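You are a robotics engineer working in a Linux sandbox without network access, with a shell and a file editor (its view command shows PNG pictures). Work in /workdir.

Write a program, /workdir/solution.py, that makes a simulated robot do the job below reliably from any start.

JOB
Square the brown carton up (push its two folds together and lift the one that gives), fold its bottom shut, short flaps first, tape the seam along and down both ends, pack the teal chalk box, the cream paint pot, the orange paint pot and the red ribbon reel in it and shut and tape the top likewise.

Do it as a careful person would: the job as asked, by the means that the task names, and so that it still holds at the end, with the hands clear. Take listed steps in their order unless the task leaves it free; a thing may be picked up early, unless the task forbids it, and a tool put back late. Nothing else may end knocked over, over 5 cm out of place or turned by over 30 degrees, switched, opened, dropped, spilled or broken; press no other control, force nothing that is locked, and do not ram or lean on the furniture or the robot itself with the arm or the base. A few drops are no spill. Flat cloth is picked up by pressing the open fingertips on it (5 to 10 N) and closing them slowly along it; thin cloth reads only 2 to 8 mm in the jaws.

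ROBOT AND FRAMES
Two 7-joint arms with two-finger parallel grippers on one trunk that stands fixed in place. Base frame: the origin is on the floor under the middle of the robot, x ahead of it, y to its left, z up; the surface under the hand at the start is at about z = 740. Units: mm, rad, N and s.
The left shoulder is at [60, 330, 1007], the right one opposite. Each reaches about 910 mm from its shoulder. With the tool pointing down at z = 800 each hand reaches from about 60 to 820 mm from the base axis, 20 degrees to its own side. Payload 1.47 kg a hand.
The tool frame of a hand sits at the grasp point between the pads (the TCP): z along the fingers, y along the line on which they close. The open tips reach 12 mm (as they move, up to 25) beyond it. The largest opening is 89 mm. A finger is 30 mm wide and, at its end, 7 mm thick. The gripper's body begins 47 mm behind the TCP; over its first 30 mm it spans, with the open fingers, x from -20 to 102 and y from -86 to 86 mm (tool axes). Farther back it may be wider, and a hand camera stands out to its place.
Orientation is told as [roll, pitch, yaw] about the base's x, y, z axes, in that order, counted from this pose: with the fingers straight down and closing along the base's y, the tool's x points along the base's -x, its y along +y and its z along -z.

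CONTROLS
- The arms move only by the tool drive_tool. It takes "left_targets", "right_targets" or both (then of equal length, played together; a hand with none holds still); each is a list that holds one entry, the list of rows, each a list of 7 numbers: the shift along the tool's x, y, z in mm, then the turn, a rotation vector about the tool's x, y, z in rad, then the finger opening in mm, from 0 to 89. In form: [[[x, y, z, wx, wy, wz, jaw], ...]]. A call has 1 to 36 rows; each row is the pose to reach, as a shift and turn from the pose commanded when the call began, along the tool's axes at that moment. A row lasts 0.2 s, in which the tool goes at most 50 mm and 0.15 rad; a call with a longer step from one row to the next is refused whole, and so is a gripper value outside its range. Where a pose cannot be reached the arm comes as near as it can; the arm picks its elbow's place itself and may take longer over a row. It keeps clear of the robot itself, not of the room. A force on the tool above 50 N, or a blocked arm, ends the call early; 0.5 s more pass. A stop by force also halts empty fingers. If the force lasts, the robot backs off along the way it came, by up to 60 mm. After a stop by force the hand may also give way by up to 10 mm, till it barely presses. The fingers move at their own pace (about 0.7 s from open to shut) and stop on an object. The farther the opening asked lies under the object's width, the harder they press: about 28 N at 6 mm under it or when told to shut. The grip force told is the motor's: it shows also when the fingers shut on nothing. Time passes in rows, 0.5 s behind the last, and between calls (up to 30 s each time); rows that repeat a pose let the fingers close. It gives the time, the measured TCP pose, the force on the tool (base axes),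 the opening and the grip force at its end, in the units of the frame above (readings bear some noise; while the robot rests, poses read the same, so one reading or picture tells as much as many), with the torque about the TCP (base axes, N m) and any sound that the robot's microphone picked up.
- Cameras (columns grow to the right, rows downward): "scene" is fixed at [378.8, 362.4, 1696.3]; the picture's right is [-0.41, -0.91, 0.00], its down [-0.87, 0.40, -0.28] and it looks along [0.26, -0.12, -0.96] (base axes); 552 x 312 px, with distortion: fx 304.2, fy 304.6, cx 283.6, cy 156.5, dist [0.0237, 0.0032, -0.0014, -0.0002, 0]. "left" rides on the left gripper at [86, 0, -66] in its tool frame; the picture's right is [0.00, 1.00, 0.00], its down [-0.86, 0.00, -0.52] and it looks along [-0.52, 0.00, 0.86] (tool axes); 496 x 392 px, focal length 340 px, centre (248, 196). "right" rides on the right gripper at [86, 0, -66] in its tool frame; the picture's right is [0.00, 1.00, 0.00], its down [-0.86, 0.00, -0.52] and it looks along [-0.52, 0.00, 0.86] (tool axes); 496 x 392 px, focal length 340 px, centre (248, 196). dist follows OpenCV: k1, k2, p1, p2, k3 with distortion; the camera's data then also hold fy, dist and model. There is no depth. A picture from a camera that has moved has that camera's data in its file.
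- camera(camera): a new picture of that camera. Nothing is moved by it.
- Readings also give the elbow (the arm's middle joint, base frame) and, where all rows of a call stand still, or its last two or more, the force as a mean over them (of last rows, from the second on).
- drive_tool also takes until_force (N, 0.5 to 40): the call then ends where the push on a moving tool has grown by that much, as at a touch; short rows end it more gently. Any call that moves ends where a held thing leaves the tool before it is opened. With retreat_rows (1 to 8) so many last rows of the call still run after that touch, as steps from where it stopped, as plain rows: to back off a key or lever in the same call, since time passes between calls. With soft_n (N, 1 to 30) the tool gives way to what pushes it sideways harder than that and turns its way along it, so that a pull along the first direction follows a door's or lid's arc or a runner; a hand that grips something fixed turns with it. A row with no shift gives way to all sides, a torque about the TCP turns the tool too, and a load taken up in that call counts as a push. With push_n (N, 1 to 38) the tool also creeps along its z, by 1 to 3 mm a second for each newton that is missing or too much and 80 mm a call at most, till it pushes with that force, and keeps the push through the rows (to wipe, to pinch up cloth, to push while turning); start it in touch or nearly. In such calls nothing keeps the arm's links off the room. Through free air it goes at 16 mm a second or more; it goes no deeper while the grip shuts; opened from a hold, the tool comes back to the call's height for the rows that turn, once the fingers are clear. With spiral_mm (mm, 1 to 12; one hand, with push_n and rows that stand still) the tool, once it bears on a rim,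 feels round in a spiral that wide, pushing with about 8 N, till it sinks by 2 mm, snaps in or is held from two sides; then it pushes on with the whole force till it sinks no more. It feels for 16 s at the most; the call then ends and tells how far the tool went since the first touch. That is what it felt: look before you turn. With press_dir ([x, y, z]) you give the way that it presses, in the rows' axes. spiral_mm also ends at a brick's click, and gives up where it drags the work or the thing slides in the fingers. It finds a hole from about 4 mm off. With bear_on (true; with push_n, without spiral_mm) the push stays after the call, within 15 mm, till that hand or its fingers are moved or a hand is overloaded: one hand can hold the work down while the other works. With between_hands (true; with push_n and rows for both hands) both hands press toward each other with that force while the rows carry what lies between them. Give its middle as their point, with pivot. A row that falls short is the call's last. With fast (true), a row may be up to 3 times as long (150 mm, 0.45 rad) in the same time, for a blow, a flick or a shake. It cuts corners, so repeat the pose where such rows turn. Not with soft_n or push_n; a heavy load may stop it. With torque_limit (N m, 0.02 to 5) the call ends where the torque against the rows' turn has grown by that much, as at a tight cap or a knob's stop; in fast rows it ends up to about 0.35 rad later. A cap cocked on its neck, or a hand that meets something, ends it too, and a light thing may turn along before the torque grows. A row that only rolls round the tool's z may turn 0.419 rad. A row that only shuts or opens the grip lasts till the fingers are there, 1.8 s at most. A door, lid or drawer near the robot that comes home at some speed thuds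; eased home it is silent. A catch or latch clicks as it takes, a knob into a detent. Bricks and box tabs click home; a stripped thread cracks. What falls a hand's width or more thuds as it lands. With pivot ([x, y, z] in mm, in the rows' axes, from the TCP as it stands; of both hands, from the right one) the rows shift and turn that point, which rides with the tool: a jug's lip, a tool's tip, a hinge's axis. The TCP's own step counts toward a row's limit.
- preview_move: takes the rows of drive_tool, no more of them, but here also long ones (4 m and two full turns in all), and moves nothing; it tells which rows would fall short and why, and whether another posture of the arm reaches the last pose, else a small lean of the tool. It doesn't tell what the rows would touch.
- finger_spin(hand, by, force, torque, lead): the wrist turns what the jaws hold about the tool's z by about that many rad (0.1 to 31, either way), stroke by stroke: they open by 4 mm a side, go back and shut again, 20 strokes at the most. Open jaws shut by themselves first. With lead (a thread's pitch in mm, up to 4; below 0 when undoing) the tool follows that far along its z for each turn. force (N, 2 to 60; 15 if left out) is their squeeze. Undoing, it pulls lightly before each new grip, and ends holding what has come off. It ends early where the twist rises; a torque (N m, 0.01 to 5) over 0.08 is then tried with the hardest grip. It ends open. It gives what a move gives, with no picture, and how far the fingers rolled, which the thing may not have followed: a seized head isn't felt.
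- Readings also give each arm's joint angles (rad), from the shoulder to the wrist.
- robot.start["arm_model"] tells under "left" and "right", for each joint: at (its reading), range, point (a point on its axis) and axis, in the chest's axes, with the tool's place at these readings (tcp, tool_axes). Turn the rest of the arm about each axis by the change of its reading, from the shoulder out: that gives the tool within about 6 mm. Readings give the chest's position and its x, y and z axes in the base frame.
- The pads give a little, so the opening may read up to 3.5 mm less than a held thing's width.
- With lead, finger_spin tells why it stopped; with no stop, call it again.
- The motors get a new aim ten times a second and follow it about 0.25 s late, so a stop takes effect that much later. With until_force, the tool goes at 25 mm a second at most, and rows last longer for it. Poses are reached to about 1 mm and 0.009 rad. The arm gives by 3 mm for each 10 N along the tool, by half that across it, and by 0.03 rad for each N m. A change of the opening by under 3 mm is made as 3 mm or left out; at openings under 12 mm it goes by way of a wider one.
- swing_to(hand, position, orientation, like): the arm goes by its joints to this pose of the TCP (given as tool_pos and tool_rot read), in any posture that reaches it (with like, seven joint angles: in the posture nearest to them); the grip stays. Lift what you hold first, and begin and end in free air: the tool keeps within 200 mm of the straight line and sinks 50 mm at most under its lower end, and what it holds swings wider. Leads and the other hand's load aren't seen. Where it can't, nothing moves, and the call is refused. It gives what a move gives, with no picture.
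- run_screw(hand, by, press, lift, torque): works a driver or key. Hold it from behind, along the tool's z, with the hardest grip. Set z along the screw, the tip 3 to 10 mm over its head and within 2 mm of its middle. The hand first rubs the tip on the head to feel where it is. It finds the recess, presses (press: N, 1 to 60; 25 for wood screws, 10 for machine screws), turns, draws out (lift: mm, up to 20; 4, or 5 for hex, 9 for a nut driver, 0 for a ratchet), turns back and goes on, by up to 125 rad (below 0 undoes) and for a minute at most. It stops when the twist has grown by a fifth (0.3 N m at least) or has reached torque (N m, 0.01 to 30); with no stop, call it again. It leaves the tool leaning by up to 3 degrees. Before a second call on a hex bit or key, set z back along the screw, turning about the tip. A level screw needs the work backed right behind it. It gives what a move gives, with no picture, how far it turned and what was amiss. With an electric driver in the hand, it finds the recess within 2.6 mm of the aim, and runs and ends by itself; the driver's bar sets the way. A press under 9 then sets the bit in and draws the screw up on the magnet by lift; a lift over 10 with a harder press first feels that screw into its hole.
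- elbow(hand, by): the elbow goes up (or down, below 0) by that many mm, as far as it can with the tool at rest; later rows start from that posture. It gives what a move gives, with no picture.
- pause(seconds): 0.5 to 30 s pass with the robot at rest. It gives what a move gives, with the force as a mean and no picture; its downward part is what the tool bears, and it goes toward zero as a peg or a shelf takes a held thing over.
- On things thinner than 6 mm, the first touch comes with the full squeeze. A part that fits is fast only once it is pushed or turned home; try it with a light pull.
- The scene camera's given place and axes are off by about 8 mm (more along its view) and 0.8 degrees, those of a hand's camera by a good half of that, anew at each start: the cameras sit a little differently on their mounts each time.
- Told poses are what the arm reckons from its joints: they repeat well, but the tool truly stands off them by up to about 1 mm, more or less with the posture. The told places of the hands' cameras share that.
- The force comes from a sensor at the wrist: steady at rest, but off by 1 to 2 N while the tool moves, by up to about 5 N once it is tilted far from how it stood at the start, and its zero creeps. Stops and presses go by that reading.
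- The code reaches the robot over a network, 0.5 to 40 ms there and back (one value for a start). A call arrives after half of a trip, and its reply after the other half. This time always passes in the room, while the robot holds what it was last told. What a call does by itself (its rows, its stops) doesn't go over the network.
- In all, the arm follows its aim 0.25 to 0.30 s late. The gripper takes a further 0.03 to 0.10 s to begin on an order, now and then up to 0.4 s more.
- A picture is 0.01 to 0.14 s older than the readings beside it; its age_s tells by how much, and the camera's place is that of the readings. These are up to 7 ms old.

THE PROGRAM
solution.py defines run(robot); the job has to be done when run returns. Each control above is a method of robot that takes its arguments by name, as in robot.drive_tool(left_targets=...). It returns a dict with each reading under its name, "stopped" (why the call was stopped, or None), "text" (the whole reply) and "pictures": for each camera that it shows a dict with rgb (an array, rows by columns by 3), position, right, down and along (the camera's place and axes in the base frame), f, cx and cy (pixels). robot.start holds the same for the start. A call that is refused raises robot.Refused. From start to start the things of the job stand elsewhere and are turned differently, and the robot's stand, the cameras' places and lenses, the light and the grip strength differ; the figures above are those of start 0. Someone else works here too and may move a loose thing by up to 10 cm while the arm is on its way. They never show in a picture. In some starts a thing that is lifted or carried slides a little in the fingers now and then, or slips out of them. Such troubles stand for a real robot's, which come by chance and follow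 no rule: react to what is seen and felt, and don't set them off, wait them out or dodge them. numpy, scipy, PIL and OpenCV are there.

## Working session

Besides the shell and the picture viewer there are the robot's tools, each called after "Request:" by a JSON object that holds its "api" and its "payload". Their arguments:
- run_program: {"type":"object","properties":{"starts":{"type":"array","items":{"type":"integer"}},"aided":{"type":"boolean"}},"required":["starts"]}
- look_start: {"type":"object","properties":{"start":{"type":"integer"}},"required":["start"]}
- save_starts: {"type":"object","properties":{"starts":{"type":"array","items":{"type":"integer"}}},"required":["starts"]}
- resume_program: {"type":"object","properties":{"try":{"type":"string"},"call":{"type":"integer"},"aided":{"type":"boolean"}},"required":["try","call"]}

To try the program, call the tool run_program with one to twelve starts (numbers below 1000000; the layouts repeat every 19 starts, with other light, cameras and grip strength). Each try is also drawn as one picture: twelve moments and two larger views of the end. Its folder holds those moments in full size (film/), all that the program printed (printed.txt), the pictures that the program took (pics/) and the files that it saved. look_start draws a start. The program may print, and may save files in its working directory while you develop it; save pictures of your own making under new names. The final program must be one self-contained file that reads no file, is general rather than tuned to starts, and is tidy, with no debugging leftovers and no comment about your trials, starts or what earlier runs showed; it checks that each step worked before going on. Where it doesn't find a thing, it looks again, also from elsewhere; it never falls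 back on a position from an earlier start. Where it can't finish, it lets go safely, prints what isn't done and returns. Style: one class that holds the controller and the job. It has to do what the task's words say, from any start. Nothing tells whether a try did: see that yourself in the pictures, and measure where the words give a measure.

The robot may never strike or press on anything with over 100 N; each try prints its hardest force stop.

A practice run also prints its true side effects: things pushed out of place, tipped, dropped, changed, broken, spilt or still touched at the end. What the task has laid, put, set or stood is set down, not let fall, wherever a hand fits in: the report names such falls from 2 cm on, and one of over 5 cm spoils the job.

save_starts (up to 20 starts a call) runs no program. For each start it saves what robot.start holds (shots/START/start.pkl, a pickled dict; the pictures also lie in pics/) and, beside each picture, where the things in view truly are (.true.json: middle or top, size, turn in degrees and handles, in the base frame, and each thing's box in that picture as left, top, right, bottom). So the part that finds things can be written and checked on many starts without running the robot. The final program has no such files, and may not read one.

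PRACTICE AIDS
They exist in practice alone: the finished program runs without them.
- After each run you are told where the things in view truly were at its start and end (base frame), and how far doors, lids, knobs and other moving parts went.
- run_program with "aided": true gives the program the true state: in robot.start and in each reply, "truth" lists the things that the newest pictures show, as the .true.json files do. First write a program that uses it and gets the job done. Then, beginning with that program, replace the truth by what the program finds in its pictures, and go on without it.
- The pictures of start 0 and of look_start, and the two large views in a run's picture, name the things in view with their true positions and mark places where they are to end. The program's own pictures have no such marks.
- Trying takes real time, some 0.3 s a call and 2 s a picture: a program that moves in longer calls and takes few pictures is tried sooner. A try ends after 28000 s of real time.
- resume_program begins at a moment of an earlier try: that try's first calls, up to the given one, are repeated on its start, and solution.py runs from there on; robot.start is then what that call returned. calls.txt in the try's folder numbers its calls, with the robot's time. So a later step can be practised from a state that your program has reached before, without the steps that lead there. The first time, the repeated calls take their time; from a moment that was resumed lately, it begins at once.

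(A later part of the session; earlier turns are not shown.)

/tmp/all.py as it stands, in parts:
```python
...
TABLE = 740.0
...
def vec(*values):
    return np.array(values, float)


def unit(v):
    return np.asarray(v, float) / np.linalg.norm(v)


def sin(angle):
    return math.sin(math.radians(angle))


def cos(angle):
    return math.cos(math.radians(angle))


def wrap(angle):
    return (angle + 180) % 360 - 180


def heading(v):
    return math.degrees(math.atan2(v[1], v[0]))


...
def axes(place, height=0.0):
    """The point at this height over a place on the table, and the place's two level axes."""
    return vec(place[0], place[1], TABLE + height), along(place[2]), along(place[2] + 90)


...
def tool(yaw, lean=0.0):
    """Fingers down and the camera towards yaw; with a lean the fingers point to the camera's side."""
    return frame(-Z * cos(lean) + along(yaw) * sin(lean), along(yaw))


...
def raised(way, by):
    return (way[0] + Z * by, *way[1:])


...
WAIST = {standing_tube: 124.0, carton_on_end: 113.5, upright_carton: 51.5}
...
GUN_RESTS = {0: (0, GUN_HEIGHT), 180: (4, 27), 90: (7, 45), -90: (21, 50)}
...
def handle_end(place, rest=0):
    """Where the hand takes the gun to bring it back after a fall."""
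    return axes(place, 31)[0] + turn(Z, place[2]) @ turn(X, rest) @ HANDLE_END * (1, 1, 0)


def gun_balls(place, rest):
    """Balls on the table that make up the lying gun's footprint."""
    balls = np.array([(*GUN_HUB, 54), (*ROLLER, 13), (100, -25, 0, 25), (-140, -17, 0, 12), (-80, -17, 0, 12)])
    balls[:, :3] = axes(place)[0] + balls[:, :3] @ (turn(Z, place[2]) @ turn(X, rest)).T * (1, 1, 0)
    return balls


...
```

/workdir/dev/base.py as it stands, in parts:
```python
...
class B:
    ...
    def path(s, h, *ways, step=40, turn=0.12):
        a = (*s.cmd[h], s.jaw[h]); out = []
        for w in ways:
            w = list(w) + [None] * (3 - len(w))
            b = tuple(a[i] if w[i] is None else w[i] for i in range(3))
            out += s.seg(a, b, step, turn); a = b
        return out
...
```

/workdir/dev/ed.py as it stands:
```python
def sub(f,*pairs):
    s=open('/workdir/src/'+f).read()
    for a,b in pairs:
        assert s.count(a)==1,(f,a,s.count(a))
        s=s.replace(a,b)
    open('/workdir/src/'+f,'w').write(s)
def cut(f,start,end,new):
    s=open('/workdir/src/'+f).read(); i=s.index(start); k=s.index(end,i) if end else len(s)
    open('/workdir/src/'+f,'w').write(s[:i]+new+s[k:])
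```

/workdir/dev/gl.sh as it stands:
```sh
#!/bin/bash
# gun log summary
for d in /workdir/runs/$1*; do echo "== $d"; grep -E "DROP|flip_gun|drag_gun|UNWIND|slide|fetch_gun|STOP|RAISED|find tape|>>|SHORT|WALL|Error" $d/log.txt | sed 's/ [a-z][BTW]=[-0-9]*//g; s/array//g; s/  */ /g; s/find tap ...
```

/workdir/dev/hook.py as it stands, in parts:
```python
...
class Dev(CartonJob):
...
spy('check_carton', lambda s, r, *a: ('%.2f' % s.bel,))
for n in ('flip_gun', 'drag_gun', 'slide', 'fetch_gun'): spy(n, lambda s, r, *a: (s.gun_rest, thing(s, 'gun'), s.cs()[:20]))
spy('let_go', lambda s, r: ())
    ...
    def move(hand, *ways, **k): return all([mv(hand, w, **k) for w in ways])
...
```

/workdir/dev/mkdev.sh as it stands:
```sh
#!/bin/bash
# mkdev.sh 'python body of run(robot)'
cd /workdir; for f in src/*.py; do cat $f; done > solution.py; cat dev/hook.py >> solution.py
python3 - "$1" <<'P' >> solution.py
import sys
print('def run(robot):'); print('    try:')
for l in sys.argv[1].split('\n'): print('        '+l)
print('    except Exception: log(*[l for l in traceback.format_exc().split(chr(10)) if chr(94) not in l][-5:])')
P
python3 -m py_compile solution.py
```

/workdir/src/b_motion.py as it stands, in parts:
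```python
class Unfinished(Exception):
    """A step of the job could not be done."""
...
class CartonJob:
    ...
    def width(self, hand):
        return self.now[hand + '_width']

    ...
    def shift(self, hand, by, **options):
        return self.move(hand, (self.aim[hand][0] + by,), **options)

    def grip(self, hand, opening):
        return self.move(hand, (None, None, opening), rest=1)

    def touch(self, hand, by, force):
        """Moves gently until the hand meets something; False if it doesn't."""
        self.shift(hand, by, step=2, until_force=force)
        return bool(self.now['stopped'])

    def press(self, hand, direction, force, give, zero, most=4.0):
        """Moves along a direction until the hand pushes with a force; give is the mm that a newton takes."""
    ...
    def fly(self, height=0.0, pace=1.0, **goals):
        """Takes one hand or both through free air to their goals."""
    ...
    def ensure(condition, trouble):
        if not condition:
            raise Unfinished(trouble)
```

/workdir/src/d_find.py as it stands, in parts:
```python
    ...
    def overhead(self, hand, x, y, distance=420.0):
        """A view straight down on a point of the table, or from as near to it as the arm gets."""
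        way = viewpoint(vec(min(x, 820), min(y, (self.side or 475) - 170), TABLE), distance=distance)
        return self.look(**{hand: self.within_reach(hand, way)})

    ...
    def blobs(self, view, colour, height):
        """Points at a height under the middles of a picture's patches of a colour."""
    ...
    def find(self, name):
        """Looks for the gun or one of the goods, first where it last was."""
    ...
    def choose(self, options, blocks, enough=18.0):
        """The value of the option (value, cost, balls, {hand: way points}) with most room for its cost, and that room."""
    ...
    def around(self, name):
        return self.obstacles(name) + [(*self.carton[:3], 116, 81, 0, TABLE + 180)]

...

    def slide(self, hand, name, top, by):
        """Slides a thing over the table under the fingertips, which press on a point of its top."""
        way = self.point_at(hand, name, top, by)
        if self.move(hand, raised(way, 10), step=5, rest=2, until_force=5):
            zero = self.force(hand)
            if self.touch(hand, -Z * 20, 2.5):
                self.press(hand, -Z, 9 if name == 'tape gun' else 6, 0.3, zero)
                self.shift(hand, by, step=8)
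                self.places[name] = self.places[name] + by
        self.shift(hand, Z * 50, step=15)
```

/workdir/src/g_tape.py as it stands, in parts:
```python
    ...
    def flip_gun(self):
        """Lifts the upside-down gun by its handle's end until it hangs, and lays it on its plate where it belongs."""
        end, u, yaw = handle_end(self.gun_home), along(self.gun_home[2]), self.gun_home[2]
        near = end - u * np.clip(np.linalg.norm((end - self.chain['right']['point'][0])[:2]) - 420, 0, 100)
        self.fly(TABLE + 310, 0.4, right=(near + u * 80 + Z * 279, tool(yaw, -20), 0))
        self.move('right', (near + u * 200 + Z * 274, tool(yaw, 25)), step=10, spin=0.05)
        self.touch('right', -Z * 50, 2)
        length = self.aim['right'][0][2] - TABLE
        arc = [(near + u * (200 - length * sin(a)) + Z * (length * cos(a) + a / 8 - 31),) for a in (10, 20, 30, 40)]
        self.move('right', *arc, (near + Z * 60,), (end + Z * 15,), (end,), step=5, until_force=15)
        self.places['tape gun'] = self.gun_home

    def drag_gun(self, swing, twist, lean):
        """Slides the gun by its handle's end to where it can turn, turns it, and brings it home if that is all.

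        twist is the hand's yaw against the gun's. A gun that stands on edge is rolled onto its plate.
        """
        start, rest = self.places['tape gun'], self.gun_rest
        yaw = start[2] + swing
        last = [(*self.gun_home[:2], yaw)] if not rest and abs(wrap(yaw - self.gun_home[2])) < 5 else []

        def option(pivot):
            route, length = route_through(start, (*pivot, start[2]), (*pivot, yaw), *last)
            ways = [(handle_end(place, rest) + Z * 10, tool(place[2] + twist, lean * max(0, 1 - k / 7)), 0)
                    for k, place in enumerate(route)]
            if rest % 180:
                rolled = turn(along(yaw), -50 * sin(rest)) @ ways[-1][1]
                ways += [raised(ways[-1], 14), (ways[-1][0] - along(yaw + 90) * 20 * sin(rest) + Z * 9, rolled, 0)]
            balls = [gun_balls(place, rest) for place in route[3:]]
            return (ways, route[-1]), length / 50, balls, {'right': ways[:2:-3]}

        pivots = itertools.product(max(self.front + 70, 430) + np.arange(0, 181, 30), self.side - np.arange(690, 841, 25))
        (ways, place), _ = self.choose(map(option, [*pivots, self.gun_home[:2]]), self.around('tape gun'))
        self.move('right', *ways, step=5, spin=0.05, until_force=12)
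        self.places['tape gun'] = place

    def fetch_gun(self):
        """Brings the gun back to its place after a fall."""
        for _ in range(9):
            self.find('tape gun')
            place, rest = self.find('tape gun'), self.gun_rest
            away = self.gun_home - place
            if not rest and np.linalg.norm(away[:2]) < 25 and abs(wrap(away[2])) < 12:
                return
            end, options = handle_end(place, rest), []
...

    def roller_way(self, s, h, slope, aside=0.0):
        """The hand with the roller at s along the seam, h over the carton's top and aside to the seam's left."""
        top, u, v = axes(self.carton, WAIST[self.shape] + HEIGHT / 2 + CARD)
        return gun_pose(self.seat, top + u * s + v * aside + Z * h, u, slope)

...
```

View /workdir/pics/m.png

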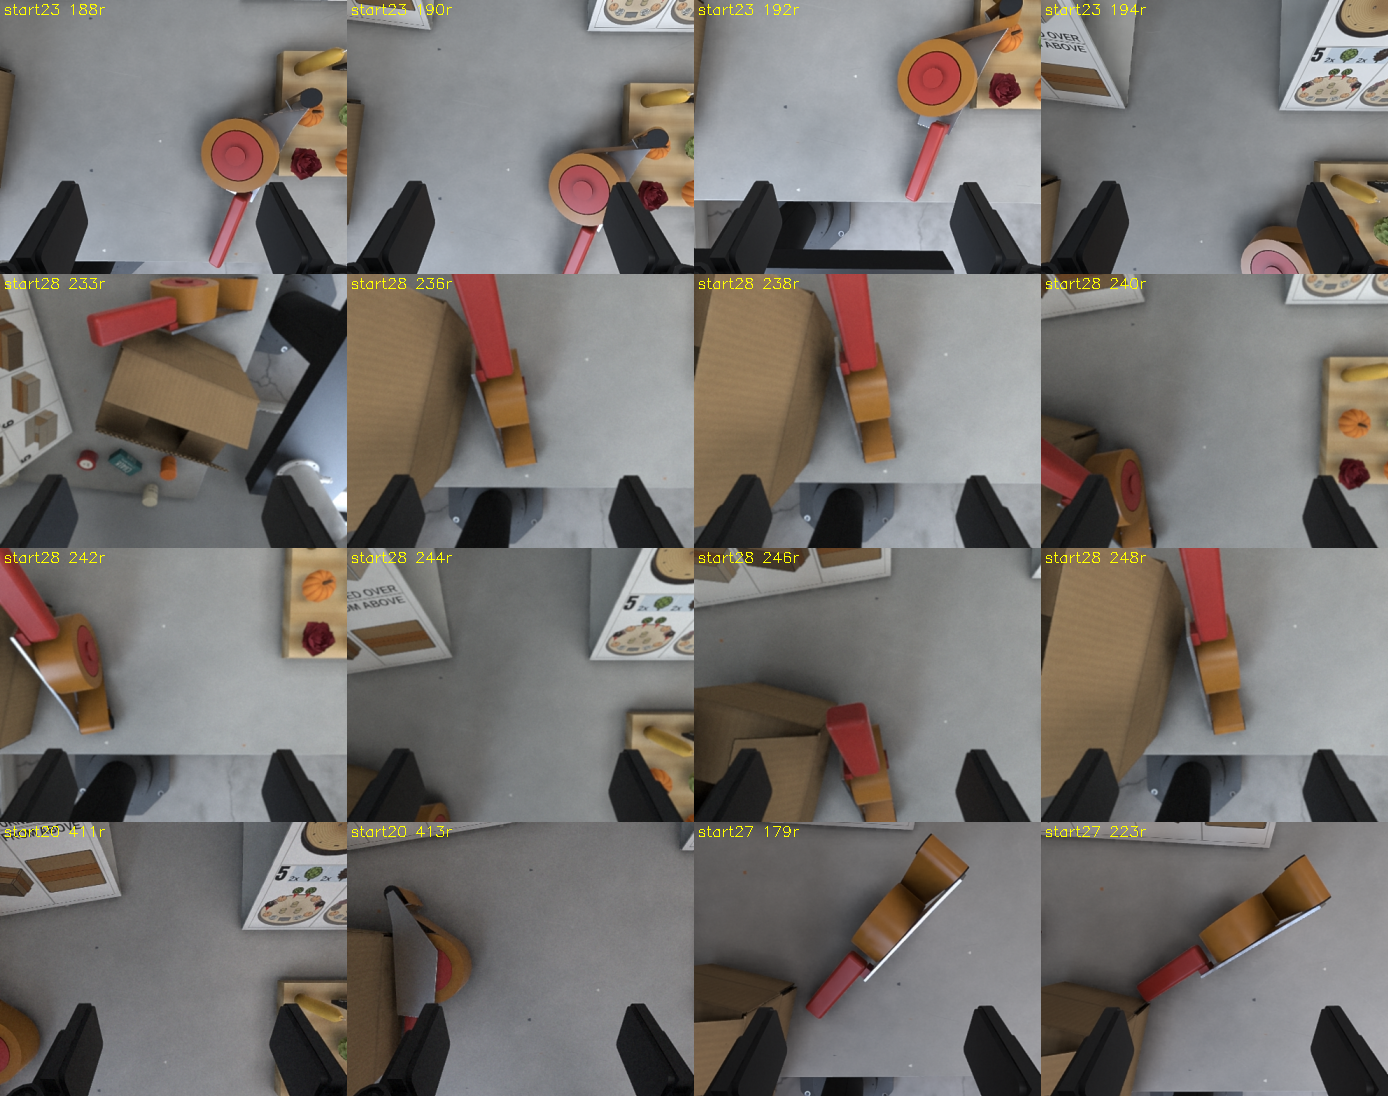

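```bash
cd /workdir && python3 - <<'E'
import sys; sys.path.insert(0,'dev')
from ed import *
sub('d_find.py',("116, 81, 0, TABLE + 180)]","116, 81, 0, TABLE + WAIST[self.shape] + 128)]"),
("""    def slide(self, hand, name, top, by):
        \"\"\"Slides a thing over the table under the fingertips, which press on a point of its top.\"\"\"
""","""    def slide(self, hand, name, top, by, depth=20):
        \"\"\"Slides a thing over the table under the fingertips, which feel for its top from a point down to a depth.\"\"\"
"""),
("self.touch(hand, -Z * 20, 2.5):\n                self.press(hand, -Z, 9","self.touch(hand, -Z * depth, 2.5):\n                self.press(hand, -Z, 9"),
("""        self.shift(hand, Z * 50, step=15)
""","""        self.shift(hand, Z * (depth + 30), step=15)
"""))
cut('g_tape.py',"        self.fly(TABLE + 310, 0.4","    def drag_gun(",'''        self.fly(TABLE + 310, 0.4, right=(near + u * 80 + Z * 279, tool(yaw, -20), 0))
        for lean in (25, 35, 45):
            self.move('right', (near + u * 200 + Z * 264, tool(yaw, lean)), step=10, spin=0.05)
            self.touch('right', -Z * 50, 4)
            length = self.aim['right'][0][2] - TABLE
            arc = [(near + u * (200 - length * sin(a)) + Z * (length * cos(a) + a / 8 - 31),) for a in (10, 20, 30, 40)]
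            if self.move('right', *arc, (near + Z * 60,), step=5, until_force=15):
                break
            self.move('right', (vec(*self.aim['right'][0][:2], TABLE + 295),), step=10)
        self.move('right', (end + Z * 15,), (end,), step=5, until_force=15)
        self.places['tape gun'] = self.gun_home

''')
cut('g_tape.py',"    def fetch_gun(","    def roller_way(",'''    def towards_room(self, point):
        """The direction from a point to the free part of the table on the carton's right."""
        return unit(vec(self.front + 150 - point[0], self.side - 770 - point[1], 0))

    def upset_gun(self):
        """Presses on the red of a gun that leans on something or stands on its nose, and draws it into the open."""
        point = (self.places['tape gun'] + self.gun_home) / 2
        for _ in range(3):
            view, = self.overhead('right', *point[:2], 400)
            patches = [patch for patch in self.blobs(view, 'red', 60) if 400 < self.side - patch[1] < 960]
            self.ensure(patches, "the tape gun wasn't found")
            point = min(patches, key=lambda patch: np.linalg.norm((patch - point)[:2]))
        self.slide('right', 'tape gun', vec(*point[:2], TABLE + 220), self.towards_room(point) * 80, 210)

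    def shove_gun(self):
        """Slides a gun that the hand can't take into the open; one that stands on edge is laid over that way."""
        place, rest = self.places['tape gun'], self.gun_rest
        top, u, v = axes(place, 2 * GUN_RESTS[rest][1])
        way = self.towards_room(place)
        self.slide('right', 'tape gun', top + u * 30, v * np.sign(v @ way) * 70 if rest % 180 else way * 100)

    def regrip_gun(self):
        """Takes the gun by its handle's end and turns it over or drags it; False if there is no room for that."""
        place, rest = self.places['tape gun'], self.gun_rest
        end, options = handle_end(place, rest), []
        bearing = heading(end - self.chain['right']['point'][0])
        flip = rest == 180 and abs(wrap(place[2] - bearing)) > 40
        swing = 0 if flip else np.clip(wrap(self.gun_home[2] - place[2] + 180 * (rest == 180)), -100, 100)
        for back, askew, lean in itertools.product((180,) if flip else (0, 180), (0, -9, 9), range(-48, 49, 12)):
            way = (end, tool(place[2] + back + askew, lean), 50)
            winding = max(abs(wrap(place[2] + back - bearing) + part) for part in (0, swing))
            cost = abs(lean) / 10 + abs(askew) / 3 + max(0, winding - 130)
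            options.append(((way, back, lean), cost, [], {'right': [way, raised(way, 60)]}))
        roll = (*gun_balls(place, rest)[0, :2], 0, 0, 0, 60, TABLE + (112 if rest % 180 else 60))
        (way, back, lean), room = self.choose(options, self.around('tape gun') + [roll])
        if room < 0:
            return False
        self.fly(1000, right=raised(way, 60))
        try:
            if not self.move('right', way, step=4, until_force=6):
                return False
            self.grip('right', 0)
            if not 17 < self.width('right') < 38:
                return False
            self.held['right'] = ('tape gun', self.width('right'))
            if flip:
                self.flip_gun()
            else:
                self.drag_gun(swing, back, lean)
            return True
        finally:
            self.held.pop('right', None)
            self.grip('right', 56)
            self.shift('right', self.aim['right'][1][:, 2] * -50 + Z * 30, step=10)

    def fetch_gun(self):
        """Brings the gun back to its place after a fall."""
        for _ in range(9):
            try:
                self.find('tape gun')
                away = self.gun_home - self.find('tape gun')
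            except Unfinished:
                self.upset_gun()
                continue
            if not self.gun_rest and np.linalg.norm(away[:2]) < 25 and abs(wrap(away[2])) < 12:
                return
            if not self.regrip_gun():
                self.shove_gun()
        raise Unfinished("the tape gun couldn't be brought back")

''')
E
sed -i "s/('flip_gun', 'drag_gun', 'slide', 'fetch_gun')/('flip_gun', 'drag_gun', 'slide', 'upset_gun', 'fetch_gun')/" dev/hook.py; sed -i 's/DROP|flip_gun|/DROP|upset|flip_gun|/' dev/gl.sh
grep -n "" runs/074_start28/log.txt | grep -B2 -A3 "DROP back 1" | cut -c1-150; ls runs/074_start28/s_2[23]*; ls runs/074_start23/s_1[78]*
```

```text
43:#227 take_gun [ 599.3 -240.2    6.9] 44.5 [-54.  -17.2  -2.9]
44:  #229 drops<run  l[ 400  260 1100] F[0.  0.2 0.1] w89 r[ 490 -126 1166] F[-0.1 -0.3 -0.7] w89 thud C[474 -30 864] y-14 t90 bB=41 fB=44 lB=86 lW=90
45:DROP back 1 [ 490 -125 1166]
46:#233 find_carton standing_tube [492.2  47.5 -14.4  89.8  86.4  43.9] [0.61, 0.39, 0.35, 0.62, 0.49, 0.61, 0.02, 0.35, 0.62, 0.49] C[474 -30 864] y-
47:#236 find tape gun [ 481.4 -106.4  190.5] tap[-39  -5   0] -90 (array([ 520, -101,  827]), -170.0, 90)
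48:#256 find RAISED Unfinished("the tape gun wasn't found") 0.47 0.13 C[474 -30 864] y-14 t90 bB=41 fB=44 lB=86 lW=90 rB=86
runs/074_start28/s_227.pkl
runs/074_start28/s_233.pkl
runs/074_start28/s_236.pkl
runs/074_start23/s_172.pkl
runs/074_start23/s_174.pkl
runs/074_start23/s_176.pkl
runs/074_start23/s_184.pkl
```

```bash
cd /workdir && dev/mkdev.sh "j=resumed(robot,'074_start28',233); j.park('left'); j.fetch_gun()"
```

```text
(no output)
```

Request:
{"api": "resume_program", "payload": {"try": "074_start28", "call": 233, "aided": true}}

```text
start 28: the program ran to its end; ended at 769 s after 115 calls; force stops 0; side effects: none; picture: runs/075_start28/film.png
truly, at the start (base frame, mm): brown carton middle [517.0, 126.0, 742.0], turned -73.0 degrees; teal chalk box middle [580.0, 365.0, 752.0], turned -41.0 degrees; brown carton inside top [476.0, 114.0, 818.0], turned -73.0 degrees; cream paint pot middle [493.0, 488.0, 767.0], turned 61.0 degrees; orange paint pot middle [457.0, 347.0, 767.0], turned 48.0 degrees; red ribbon reel middle [688.0, 369.0, 755.0], turned 82.0 degrees; brown carton back bottom flap middle [477.0, -42.0, 751.0], turned to 0.0 degrees (shut 90.0, open 0.0); brown carton back wall middle [560.0, -17.0, 751.0], turned to 178.0 degrees (shut 90.0, open 0.0); brown carton front bottom flap middle [434.0, 102.0, 742.0], turned to 0.0 degrees (shut 90.0, open 0.0); brown carton left bottom flap middle [428.0, 136.0, 748.0], turned to 0.0 degrees (shut 90.0, open 0.0); brown carton left wall middle [507.0, 160.0, 748.0], turned to 2.0 degrees (shut 90.0, open 0.0); brown carton back top flap middle [642.0, 7.0, 751.0], turned to 0.0 degrees (shut 90.0, open 0.0); brown carton front top flap middle [599.0, 151.0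, 742.0], turned to 0.0 degrees (shut 90.0, open 0.0); brown carton left top flap middle [586.0, 184.0, 748.0], turned to 0.0 degrees (shut 90.0, open 0.0); red tape gun middle [582.0, -243.0, 769.0], turned 8.0 degrees; carton leaflet middle [846.0, 78.0, 873.0], turned -82.0 degrees
truly, at the end (base frame, mm): brown carton middle [494.0, 28.0, 864.0], turned 4.0 degrees; teal chalk box middle [580.0, 365.0, 752.0], turned -41.0 degrees; brown carton inside top [489.0, 105.0, 906.0], turned 4.0 degrees; cream paint pot middle [493.0, 488.0, 767.0], turned 61.0 degrees; orange paint pot middle [457.0, 347.0, 767.0], turned 48.0 degrees; red ribbon reel middle [688.0, 369.0, 755.0], turned 82.0 degrees; brown carton back bottom flap middle [486.0, 157.0, 941.0], turned to 40.6 degrees (shut 90.0, open 0.0); brown carton left bottom flap middle [415.0, 99.0, 910.0], turned to 86.8 degrees (shut 90.0, open 0.0); brown carton back wall middle [484.0, 181.0, 864.0], turned to 90.3 degrees (shut 90.0, open 0.0); brown carton front bottom flap middle [492.0, 55.0, 939.0], turned to 45.8 degrees (shut 90.0, open 0.0); brown carton left wall middle [377.0, 97.0, 864.0], turned to 89.7 degrees (shut 90.0, open 0.0); brown carton right bottom flap middle [563.0, 110.0, 911.0], turned to 86.3 degrees (shut 90.0, open 0.0); red tape gun middle [652.0, 3.0, 789.0], turned -81.0 degrees; brown carton back top flap middle [484.0, 180.0, 778.0], turned to 1.6 degrees (shut 90.0, open 0.0); brown carton left top flap middle [377.0, 97.0, 782.0], turned to 0.0 degrees (shut 90.0, open 0.0); brown carton front top flap middle [494.0, 27.0, 778.0], turned to -1.2 degrees (shut 90.0, open 0.0)
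truly, parts that move: brown carton back bottom flap turns from 90 (shut) to 0 (open) degrees: 0 at the start, 0 to 83.6 on the way, 40.6 at the end; brown carton back wall turns from 90 (shut) to 0 (open) degrees: 178 at the start, 45 to 178 on the way, 90.3 at the end; brown carton front bottom flap turns from 90 (shut) to 0 (open) degrees: 0 at the start, 0 to 82.8 on the way, 45.8 at the end; brown carton left bottom flap turns from 90 (shut) to 0 (open) degrees: 0 at the start, 0 to 89.5 on the way, 86.8 at the end; brown carton left wall turns from 90 (shut) to 0 (open) degrees: 2 at the start, 2 to 135 on the way, 89.7 at the end; brown carton back top flap turns from 90 (shut) to 0 (open) degrees: 0 at the start, -0.1 to 1.7 on the way, 1.6 at the end; brown carton front top flap turns from 90 (shut) to 0 (open) degrees: 0 at the start, -1.2 to 1.2 on the way, -1.2 at the end; brown carton left top flap turns from 90 (shut) to 0 (open) degrees: 0 at the start, 0 to 0 on the way, 0 at the end
```

```bash
cd /workdir; dev/gl.sh 075 40 110; dev/mkdev.sh "j=resumed(robot,'074_start23',176); j.regrip_gun(); j.fetch_gun()"
```

```text
== /workdir/runs/075_start28
#236 f[-39 -6 0] -90 [ 520, -101, 827], -170.0, 90
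#256 find RAISED "the tape gun wasn't found" 0.16 0.13 C[474 -30 864] y-14 t90
#275 slide 0 [629, -87, 789], -177.0, 90 C[476 -25 864] y-13 
#275 upset_gun 0 [629, -87, 789], -177.0, 90 C[476 -25 864] y-13 
#285 f[-1 1 0] -90 [629, -87, 789], -177.0, 90
#295 slide -90 [ 640, -158, 767], -169.0, 176 C[476 -25 864] y-13 
#297 f[0 1 0] 180 [ 640, -159, 767], -169.0, 176
#322 flip_gun 180 [ 578, -247, 892], -156.0, 97 C[476 -25 864] y-13 
#326 f[0 0 0] 180 [ 665, -211, 767], -134.0, 176
#328 f[1 0 0] 180 [ 666, -213, 767], -134.0, 174
#338 slide 180 [ 569, -226, 769], -133.0, 180 C[476 -25 864] y-13 
#340 f[ 0 -1 0] 180 [ 569, -226, 769], -133.0, 180
 #346 STOP flip_gun<regrip_gun stopped in row 19 right hand: the held thing left the tool; 
#346 flip_gun RAISED Slipped'the tape gun slipped out of the hand' 0.05 0.13 C[494 28 864] y4 t90
 #348 SHORT regrip_gun<fetch_gun right row 6 row 6: the arm is stretched; short by 8.0 mm and 0.0 rad
```

Request:
{"api": "resume_program", "payload": {"try": "074_start23", "call": 176, "aided": true}}

```text
start 23: the program ran to its end; ended at 499 s after 25 calls; force stops 0; side effects: none; picture: runs/076_start23/film.png
truly, at the start (base frame, mm): brown carton middle [496.0, 41.0, 742.0], turned -127.0 degrees; teal chalk box middle [490.0, 272.0, 752.0], turned -6.0 degrees; brown carton inside top [462.0, 67.0, 819.0], turned -127.0 degrees; cream paint pot middle [356.0, 326.0, 767.0], turned -21.0 degrees; orange paint pot middle [438.0, 367.0, 767.0], turned -102.0 degrees; red ribbon reel middle [629.0, 274.0, 755.0], turned 124.0 degrees; brown carton back wall middle [406.0, -78.0, 751.0], turned to 178.0 degrees (shut 90.0, open 0.0); brown carton back top flap middle [474.0, -130.0, 751.0], turned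 to 0.0 degrees (shut 90.0, open 0.0); brown carton left wall middle [517.0, 69.0, 748.0], turned to 2.0 degrees (shut 90.0, open 0.0); brown carton back bottom flap middle [337.0, -26.0, 751.0], turned to 0.0 degrees (shut 90.0, open 0.0); brown carton front top flap middle [565.0, -11.0, 742.0], turned to -0.0 degrees (shut 90.0, open 0.0); brown carton left top flap middle [583.0, 20.0, 748.0], turned to 0.0 degrees (shut 90.0, open 0.0); brown carton front bottom flap middle [427.0, 93.0, 742.0], turned to -0.0 degrees (shut 90.0, open 0.0); brown carton left bottom flap middle [451.0, 119.0, 748.0], turned to 0.0 degrees (shut 90.0, open 0.0); red tape gun middle [535.0, -307.0, 769.0], turned 0.0 degrees
truly, at the end (base frame, mm): brown carton middle [507.0, -20.0, 864.0], turned -10.0 degrees; teal chalk box middle [490.0, 272.0, 752.0], turned -6.0 degrees; brown carton inside top [520.0, 56.0, 906.0], turned -10.0 degrees; cream paint pot middle [356.0, 326.0, 767.0], turned -21.0 degrees; orange paint pot middle [438.0, 367.0, 767.0], turned -102.0 degrees; red ribbon reel middle [629.0, 274.0, 755.0], turned 124.0 degrees; brown carton back bottom flap middle [529.0, 107.0, 941.0], turned to 40.5 degrees (shut 90.0, open 0.0); brown carton left bottom flap middle [448.0, 68.0, 911.0], turned to 86.4 degrees (shut 90.0, open 0.0); red tape gun middle [544.0, -307.0, 769.0], turned 0.0 degrees; brown carton left wall middle [410.0, 75.0, 864.0], turned to 90.0 degrees (shut 90.0, open 0.0); brown carton front bottom flap middle [512.0, 7.0, 939.0], turned to 45.3 degrees (shut 90.0, open 0.0); red rose pick middle [475.0, -507.0, 777.0], turned -27.0 degrees; orange pumpkin pick middle [550.0, -508.0, 782.0], turned -121.0 degrees; yellow taper candle middle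 [622.0, -508.0, 807.0], turned -90.0 degrees; brown carton right bottom flap middle [593.0, 43.0, 911.0], turned to 86.6 degrees (shut 90.0, open 0.0); brown carton left top flap middle [410.0, 75.0, 782.0], turned to 0.0 degrees (shut 90.0, open 0.0)
truly, parts that move: brown carton back wall turns from 90 (shut) to 0 (open) degrees: 178 at the start, 45 to 178 on the way, 90 at the end; brown carton back top flap turns from 90 (shut) to 0 (open) degrees: 0 at the start, 0 to 2.2 on the way, 0.4 at the end; brown carton left wall turns from 90 (shut) to 0 (open) degrees: 2 at the start, 2 to 135 on the way, 90 at the end; brown carton back bottom flap turns from 90 (shut) to 0 (open) degrees: 0 at the start, 0 to 81.6 on the way, 40.5 at the end; brown carton front top flap turns from 90 (shut) to 0 (open) degrees: -0 at the start, -0.7 to 1.4 on the way, 1.2 at the end; brown carton left top flap turns from 90 (shut) to 0 (open) degrees: 0 at the start, 0 to 0 on the way, 0 at the end; brown carton front bottom flap turns from 90 (shut) to 0 (open) degrees: -0 at the start, -0.1 to 84.2 on the way, 45.3 at the end; brown carton left bottom flap turns from 90 (shut) to 0 (open) degrees: 0 at the start, 0 to 90.7 on the way, 86.4 at the end
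```

```bash
cd /workdir; dev/gl.sh 076 40 110; dev/mkdev.sh "j=resumed(robot,'074_start23',184); j.held.clear(); j.sync(); j.jaw['right']=56; j.n=186; j.fetch_gun()"
```

```text
== /workdir/runs/076_start23
#190 flip_gun 180 [ 544, -307, 773], 0.0, 6 C[507 -20 864] y-10 
#197 f[ 1 -1 0] 0 [ 544, -307, 769], 0.0, 0
 #199 UNWIND right [ 15 6 -20 20 -23 -11 24] [ 1 -5 0 21 0 15 2]
#201 f[ 2 -1 0] 0 [ 544, -307, 769], 0.0, 0
#201 fetch_gun 0 [ 544, -307, 769], 0.0, 0 C[507 -20 864] y-10 
```

Request:
{"api": "resume_program", "payload": {"try": "074_start23", "call": 186, "aided": true}}

```text
start 23: the program ran to its end; ended at 556 s after 36 calls; force stops 0; side effects: none; picture: runs/077_start23/film.png
truly, at the start (base frame, mm): brown carton middle [496.0, 41.0, 742.0], turned -127.0 degrees; teal chalk box middle [490.0, 272.0, 752.0], turned -6.0 degrees; brown carton inside top [462.0, 67.0, 819.0], turned -127.0 degrees; cream paint pot middle [356.0, 326.0, 767.0], turned -21.0 degrees; orange paint pot middle [438.0, 367.0, 767.0], turned -102.0 degrees; red ribbon reel middle [629.0, 274.0, 755.0], turned 124.0 degrees; brown carton back wall middle [406.0, -78.0, 751.0], turned to 178.0 degrees (shut 90.0, open 0.0); brown carton back top flap middle [474.0, -130.0, 751.0], turned to 0.0 degrees (shut 90.0, open 0.0); brown carton left wall middle [517.0, 69.0, 748.0], turned to 2.0 degrees (shut 90.0, open 0.0); brown carton back bottom flap middle [337.0, -26.0, 751.0], turned to 0.0 degrees (shut 90.0, open 0.0); brown carton front top flap middle [565.0, -11.0, 742.0], turned to -0.0 degrees (shut 90.0, open 0.0); brown carton left top flap middle [583.0, 20.0, 748.0], turned to 0.0 degrees (shut 90.0, open 0.0); brown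 carton front bottom flap middle [427.0, 93.0, 742.0], turned to -0.0 degrees (shut 90.0, open 0.0); brown carton left bottom flap middle [451.0, 119.0, 748.0], turned to 0.0 degrees (shut 90.0, open 0.0); red tape gun middle [535.0, -307.0, 769.0], turned 0.0 degrees
truly, at the end (base frame, mm): brown carton middle [507.0, -20.0, 864.0], turned -10.0 degrees; teal chalk box middle [490.0, 272.0, 752.0], turned -6.0 degrees; brown carton inside top [520.0, 56.0, 906.0], turned -10.0 degrees; cream paint pot middle [356.0, 326.0, 767.0], turned -21.0 degrees; orange paint pot middle [438.0, 367.0, 767.0], turned -102.0 degrees; red ribbon reel middle [629.0, 274.0, 755.0], turned 124.0 degrees; brown carton back bottom flap middle [529.0, 107.0, 941.0], turned to 40.5 degrees (shut 90.0, open 0.0); brown carton left bottom flap middle [448.0, 68.0, 911.0], turned to 86.4 degrees (shut 90.0, open 0.0); red tape gun middle [535.0, -309.0, 769.0], turned 1.0 degrees; brown carton back wall middle [533.0, 132.0, 864.0], turned to 90.0 degrees (shut 90.0, open 0.0); brown carton left wall middle [410.0, 75.0, 864.0], turned to 90.0 degrees (shut 90.0, open 0.0); red rose pick middle [475.0, -507.0, 777.0], turned -27.0 degrees; brown carton front bottom flap middle [512.0, 7.0, 939.0], turned to 45.3 degrees (shut 90.0, open 0.0); orange pumpkin pick middle [550.0, -508.0, 782.0], turned -121.0 degrees; yellow taper candle middle [622.0, -508.0, 807.0], turned -90.0 degrees; brown carton right bottom flap middle [593.0, 43.0, 911.0], turned to 86.6 degrees (shut 90.0, open 0.0)
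truly, parts that move: brown carton back wall turns from 90 (shut) to 0 (open) degrees: 178 at the start, 90 to 178 on the way, 90 at the end; brown carton back top flap turns from 90 (shut) to 0 (open) degrees: 0 at the start, 0 to 0.4 on the way, 0.4 at the end; brown carton left wall turns from 90 (shut) to 0 (open) degrees: 2 at the start, 2 to 90 on the way, 90 at the end; brown carton back bottom flap turns from 90 (shut) to 0 (open) degrees: 0 at the start, 0 to 40.5 on the way, 40.5 at the end; brown carton front top flap turns from 90 (shut) to 0 (open) degrees: -0 at the start, -0 to 1.2 on the way, 1.2 at the end; brown carton left top flap turns from 90 (shut) to 0 (open) degrees: 0 at the start, 0 to 0 on the way, 0 at the end; brown carton front bottom flap turns from 90 (shut) to 0 (open) degrees: -0 at the start, -0 to 45.3 on the way, 45.3 at the end; brown carton left bottom flap turns from 90 (shut) to 0 (open) degrees: 0 at the start, 0 to 86.4 on the way, 86.4 at the end
```

```bash
cd /workdir; dev/gl.sh 077 40 110
```

```text
== /workdir/runs/077_start23
#190 f[1 1 0] -90 [ 614, -354, 789], -157.0, 90
#199 drag_gun -90 [ 477, -287, 793], -69.0, 40 C[507 -20 864] y-10 
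 #202 SHORT overhead<find right row 19 row 19: joint 3, 5 at its end 1 is at the shoulder; short by 1.0 mm and
#203 f[0 0 0] 0 [ 461, -296, 769], -83.0, 0
 #204 UNWIND right [-29 4 31 22 -31 -8 24] [-29 4 31 21 -31 -9 24]
 #205 SHORT overhead<find right row 10 row 10: joint 3, 5 at its end 1 is at the shoulder; short by 2.0 mm and
#206 f[ 1 -1 0] 0 [ 461, -296, 769], -83.0, 0
 #208 UNWIND right [-29 4 30 21 -31 -9 14] [ 1 -5 0 21 0 15 2]
#214 drag_gun 0 [ 536, -307, 774], 0.0, 2 C[507 -20 864] y-10 
#218 f[1 0 0] 0 [ 535, -309, 769], 1.0, 0
#220 fetch_gun 0 [ 535, -309, 769], 1.0, 0 C[507 -20 864] y-10 
```

```bash
cd /workdir; grep -E "^ *#17[0-9] " runs/074_start20/log.txt | cut -c1-120; dev/mkdev.sh "j=resumed(robot,'074_start20',174); trace(j); j.regrip_gun()"
```

```text
#170 slide 180 (array([ 555, -227,  769]), -50.0, 180) C[431  21 864] y-10 
#172 find tape gun [ 555.4 -228.2  309.7] tap[ 0 -1  0] 180 (array([ 555, -227,  769]), -50.0, 180)
#174 find tape gun [ 555.3 -227.9  309.7] tap[ 0 -1  0] 180 (array([ 555, -227,  769]), -50.0, 180)
  #179 STOP flip_gun<fetch_gun stopped in row 19 (right hand): the held thing left the tool; the commanded pose is now t
#179 flip_gun RAISED Slipped('the tape gun slipped out of the hand') 0.10 0.05 C[431  21 864] y-10 t90 bB=41 fB=45 fT=1 
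```

Request:
{"api": "resume_program", "payload": {"try": "074_start20", "call": 174, "aided": true}}

```text
start 20: the program ran to its end; ended at 477 s after 48 calls; force stops 0; side effects: none; picture: runs/078_start20/film.png
truly, at the start (base frame, mm): brown carton middle [499.0, 70.0, 742.0], turned -94.0 degrees; teal chalk box middle [579.0, 355.0, 752.0], turned 55.0 degrees; brown carton inside top [457.0, 73.0, 819.0], turned -94.0 degrees; cream paint pot middle [490.0, 285.0, 767.0], turned 79.0 degrees; orange paint pot middle [388.0, 333.0, 767.0], turned 154.0 degrees; red ribbon reel middle [592.0, 251.0, 755.0], turned 109.0 degrees; brown carton back wall middle [487.0, -80.0, 751.0], turned to 178.0 degrees (shut 90.0, open 0.0); brown carton back top flap middle [573.0, -86.0, 751.0], turned to 0.0 degrees (shut 90.0, open 0.0); brown carton front top flap middle [585.0, 63.0, 742.0], turned to -0.0 degrees (shut 90.0, open 0.0); brown carton left wall middle [502.0, 105.0, 748.0], turned to 2.0 degrees (shut 90.0, open 0.0); brown carton left top flap middle [584.0, 98.0, 748.0], turned to 0.0 degrees (shut 90.0, open 0.0); brown carton right wall middle [484.0, -115.0, 744.0], turned to 2.0 degrees (shut 90.0, open 0.0); brown carton back bottom flap middle [401.0, -73.0, 751.0], turned to 0.0 degrees (shut 90.0, open 0.0); brown carton right top flap middle [567.0, -121.0, 744.0], turned to -0.0 degrees (shut 90.0, open 0.0); brown carton front bottom flap middle [413.0, 76.0, 742.0], turned to -0.0 degrees (shut 90.0, open 0.0); brown carton left bottom flap middle [420.0, 111.0, 748.0], turned to 0.0 degrees (shut 90.0, open 0.0)
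truly, at the end (base frame, mm): brown carton middle [431.0, 21.0, 864.0], turned -10.0 degrees; teal chalk box middle [579.0, 355.0, 752.0], turned 55.0 degrees; cream paint pot middle [490.0, 285.0, 767.0], turned 79.0 degrees; orange paint pot middle [388.0, 333.0, 767.0], turned 154.0 degrees; red ribbon reel middle [592.0, 251.0, 755.0], turned 109.0 degrees; red tape gun middle [439.0, -314.0, 769.0], turned 10.0 degrees; brown carton back bottom flap middle [453.0, 148.0, 941.0], turned to 41.1 degrees (shut 90.0, open 0.0); brown carton left bottom flap middle [371.0, 109.0, 911.0], turned to 86.3 degrees (shut 90.0, open 0.0); brown carton front bottom flap middle [436.0, 47.0, 939.0], turned to 44.8 degrees (shut 90.0, open 0.0); brown carton left wall middle [334.0, 116.0, 864.0], turned to 90.0 degrees (shut 90.0, open 0.0); brown carton left top flap middle [334.0, 116.0, 782.0], turned to 0.0 degrees (shut 90.0, open 0.0); brown carton right top flap middle [554.0, 77.0, 782.0], turned to -0.0 degrees (shut 90.0, open 0.0); brown carton front top flap middle [431.0, 22.0, 778.0], turned to 1.3 degrees (shut 90.0, open 0.0)
truly, parts that move: brown carton back wall turns from 90 (shut) to 0 (open) degrees: 178 at the start, 45 to 178 on the way, 90 at the end; brown carton back top flap turns from 90 (shut) to 0 (open) degrees: 0 at the start, 0 to 1.6 on the way, 0.1 at the end; brown carton front top flap turns from 90 (shut) to 0 (open) degrees: -0 at the start, -0.6 to 1.5 on the way, 1.3 at the end; brown carton left wall turns from 90 (shut) to 0 (open) degrees: 2 at the start, 2 to 135 on the way, 90 at the end; brown carton left top flap turns from 90 (shut) to 0 (open) degrees: 0 at the start, 0 to 0 on the way, 0 at the end; brown carton right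 wall turns from 90 (shut) to 0 (open) degrees: 2 at the start, 2 to 135 on the way, 90 at the end; brown carton back bottom flap turns from 90 (shut) to 0 (open) degrees: 0 at the start, 0 to 82.5 on the way, 41.1 at the end; brown carton right top flap turns from 90 (shut) to 0 (open) degrees: -0 at the start, -0 to -0 on the way, -0 at the end
```

```bash
cd /workdir && cut -c1-130 runs/078*/log.txt | head -50
```

```text
0 [ 491 -125  788] h [-26   0   4] c [-119  -17    9] 176 [-1.2 -0.5 -3.2] 22.0
2 [ 491 -125  821] h [-27   0   7] c [-119  -17   26] 168 [-0.5 -0.2 -3.2] 22.0
4 [ 492 -124  854] h [-30   0  10] c [-117  -17   42] 160 [-0.6  0.1 -1.9] 22.0
6 [ 492 -125  887] h [-31   0  12] c [-113  -17   57] 152 [-0.7  0.1 -1.8] 22.0
8 [ 492 -125  921] h [-32   0  16] c [-107  -17   71] 143 [-0.7 -0.1 -2. ] 22.0
10 [ 492 -125  954] h [-34   0  18] c [-97 -18  87] 133 [-0.6  0.  -2.3] 22.0
12 [ 492 -125  987] h [-33   0  23] c [-78 -18 105] 119 [-0.6 -0.1 -2. ] 22.0
14 [ 492 -125 1020] h [-31   0  33] c [-29 -16 127] 89 [-0.7  0.2 -2.5] 22.0
16 [ 491 -126 1050] h [-30   0  34] c [-28 -17 127] 89 [-0.6 -0.1 -4.2] 22.0
18 [ 488 -136 1050] h [-30   0  33] c [-29 -17 127] 89 [-0.7 -0.1 -3.6] 22.0
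20 [ 485 -146 1050] h [-30  -1  34] c [-29 -16 127] 88 [-0.7 -0.3 -3.9] 22.0
22 [ 482 -155 1050] h [-30   0  33] c [-29 -16 127] 89 [-0.4  0.2 -4.2] 22.0
24 [ 478 -165 1050] h [-31   0  33] c [-29 -17 127] 89 [-0.4  0.1 -3.9] 22.0
26 [ 476 -175 1050] h [-31  -1  33] c [-28 -16 126] 89 [-0.3 -0.4 -3.9] 22.0
28 [ 472 -185 1050] h [-31   0  34] c [-29 -16 127] 90 [-0.1  0.  -3.9] 22.0
30 [ 468 -194 1050] h [-31   0  33] c [-28 -17 127] 91 [-0.3 -0.2 -4.1] 22.0
32 [ 465 -204 1050] h [-31  -1  33] c [-28 -17 127] 92 [-0.3 -0.1 -4.2] 22.0
34 [ 464 -210 1050] h [-31  -1  33] c [-28 -16 127] 92 [-0.4  0.  -4.3] 22.0
36 [ 462 -214 1049] h [-30  -1  33] c [-28 -17 127] 93 [-0.3  0.1 -4.1] 22.0
38 [ 458 -224 1050] h [-30   0  33] c [-29 -16 127] 94 [-0.3  0.1 -4.2] 22.0
40 [ 455 -234 1050] h [-30   0  33] c [-28 -16 126] 96 [-0.5  0.4 -3.6] 22.0
42 [ 452 -243 1050] h [-30   0  34] c [-28 -16 127] 97 [-0.2  0.  -4.1] 22.0
44 [ 449 -254 1051] h [-30  -1  33] c [-28 -17 127] 99 [-0.2  0.  -3.8] 22.0
46 [ 446 -263 1050] h [-30  -1  34] c [-28 -17 127] 100 [-0.4  0.3 -4.1] 22.0
48 [ 442 -273 1050] h [-30   0  33] c [-28 -17 127] 102 [-1.1  0.5 -4.4] 22.0
50 [ 438 -283 1050] h [-30  -1  33] c [-27 -17 127] 103 [-0.1  0.  -4.1] 22.0
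52 [ 435 -293 1050] h [-25  -1  38] c [ 14 -15 125] 82 [-0.4  0.4 -4.1] 22.0
54 [ 432 -302 1050] h [-25  -1  39] c [ 14 -15 125] 84 [-0.2  0.3 -4.3] 22.0
56 [ 428 -313 1050] h [-25  -1  39] c [ 14 -15 124] 85 [-0.2  0.1 -4.3] 22.0
58 [ 425 -322 1050] h [-25   0  39] c [ 13 -15 124] 86 [-0.3  0.4 -4.2] 22.0
60 [ 424 -328 1050] h [-25   0  39] c [ 14 -15 124] 86 [-0.4  0.  -3.9] 22.0
0 [ 438 -324 1048] h [-25  -1  39] c [ 14 -15 125] 81 [-0.4 -0.1 -4. ] 22.0
2 [ 452 -320 1046] h [-25   0  39] c [ 13 -15 125] 76 [-0.6 -0.4 -4.2] 22.0
4 [ 468 -317 1044] h [-26  -1  38] c [  6 -15 126] 73 [-0.4  0.  -4.2] 22.0
6 [ 483 -313 1042] h [-28   0  37] c [ -3 -15 128] 72 [-0.3  0.  -4.4] 22.0
8 [ 497 -309 1041] h [-29   0  36] c [-12 -15 128] 72 [-0.4 -0.1 -3.4] 22.0
10 [ 511 -306 1038] h [-30   0  34] c [-21 -15 128] 71 [-0.6  0.1 -3.5] 22.0
12 [ 526 -302 1036] h [-31   0  34] c [-26 -16 128] 68 [-0.3  0.  -4.2] 22.0
14 [ 540 -299 1036] h [-33   1  29] c [-56 -16 120] 79 [-0.7 -0.1 -3.8] 22.0
  #220 STOP flip_gun<regrip_gun stopped in row 31 (right hand): the held thing left the tool; the commanded pose is now th
#220 flip_gun RAISED Slipped('the tape gun slipped out of the hand') 0.10 0.05 C[431  21 864] y-10 t90 bB=41 fB=45 lB=86 lW=90 rB=
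0 [ 346 -346  831] h [-24   2  57] c [63 -8 97] 0 [-0.3  0.   0.3] 55.5
    self.check_hold()   File "solution.py", line 474, in check_hold     raise Slipped(f'the {name} slipped out of the hand') <run_
```

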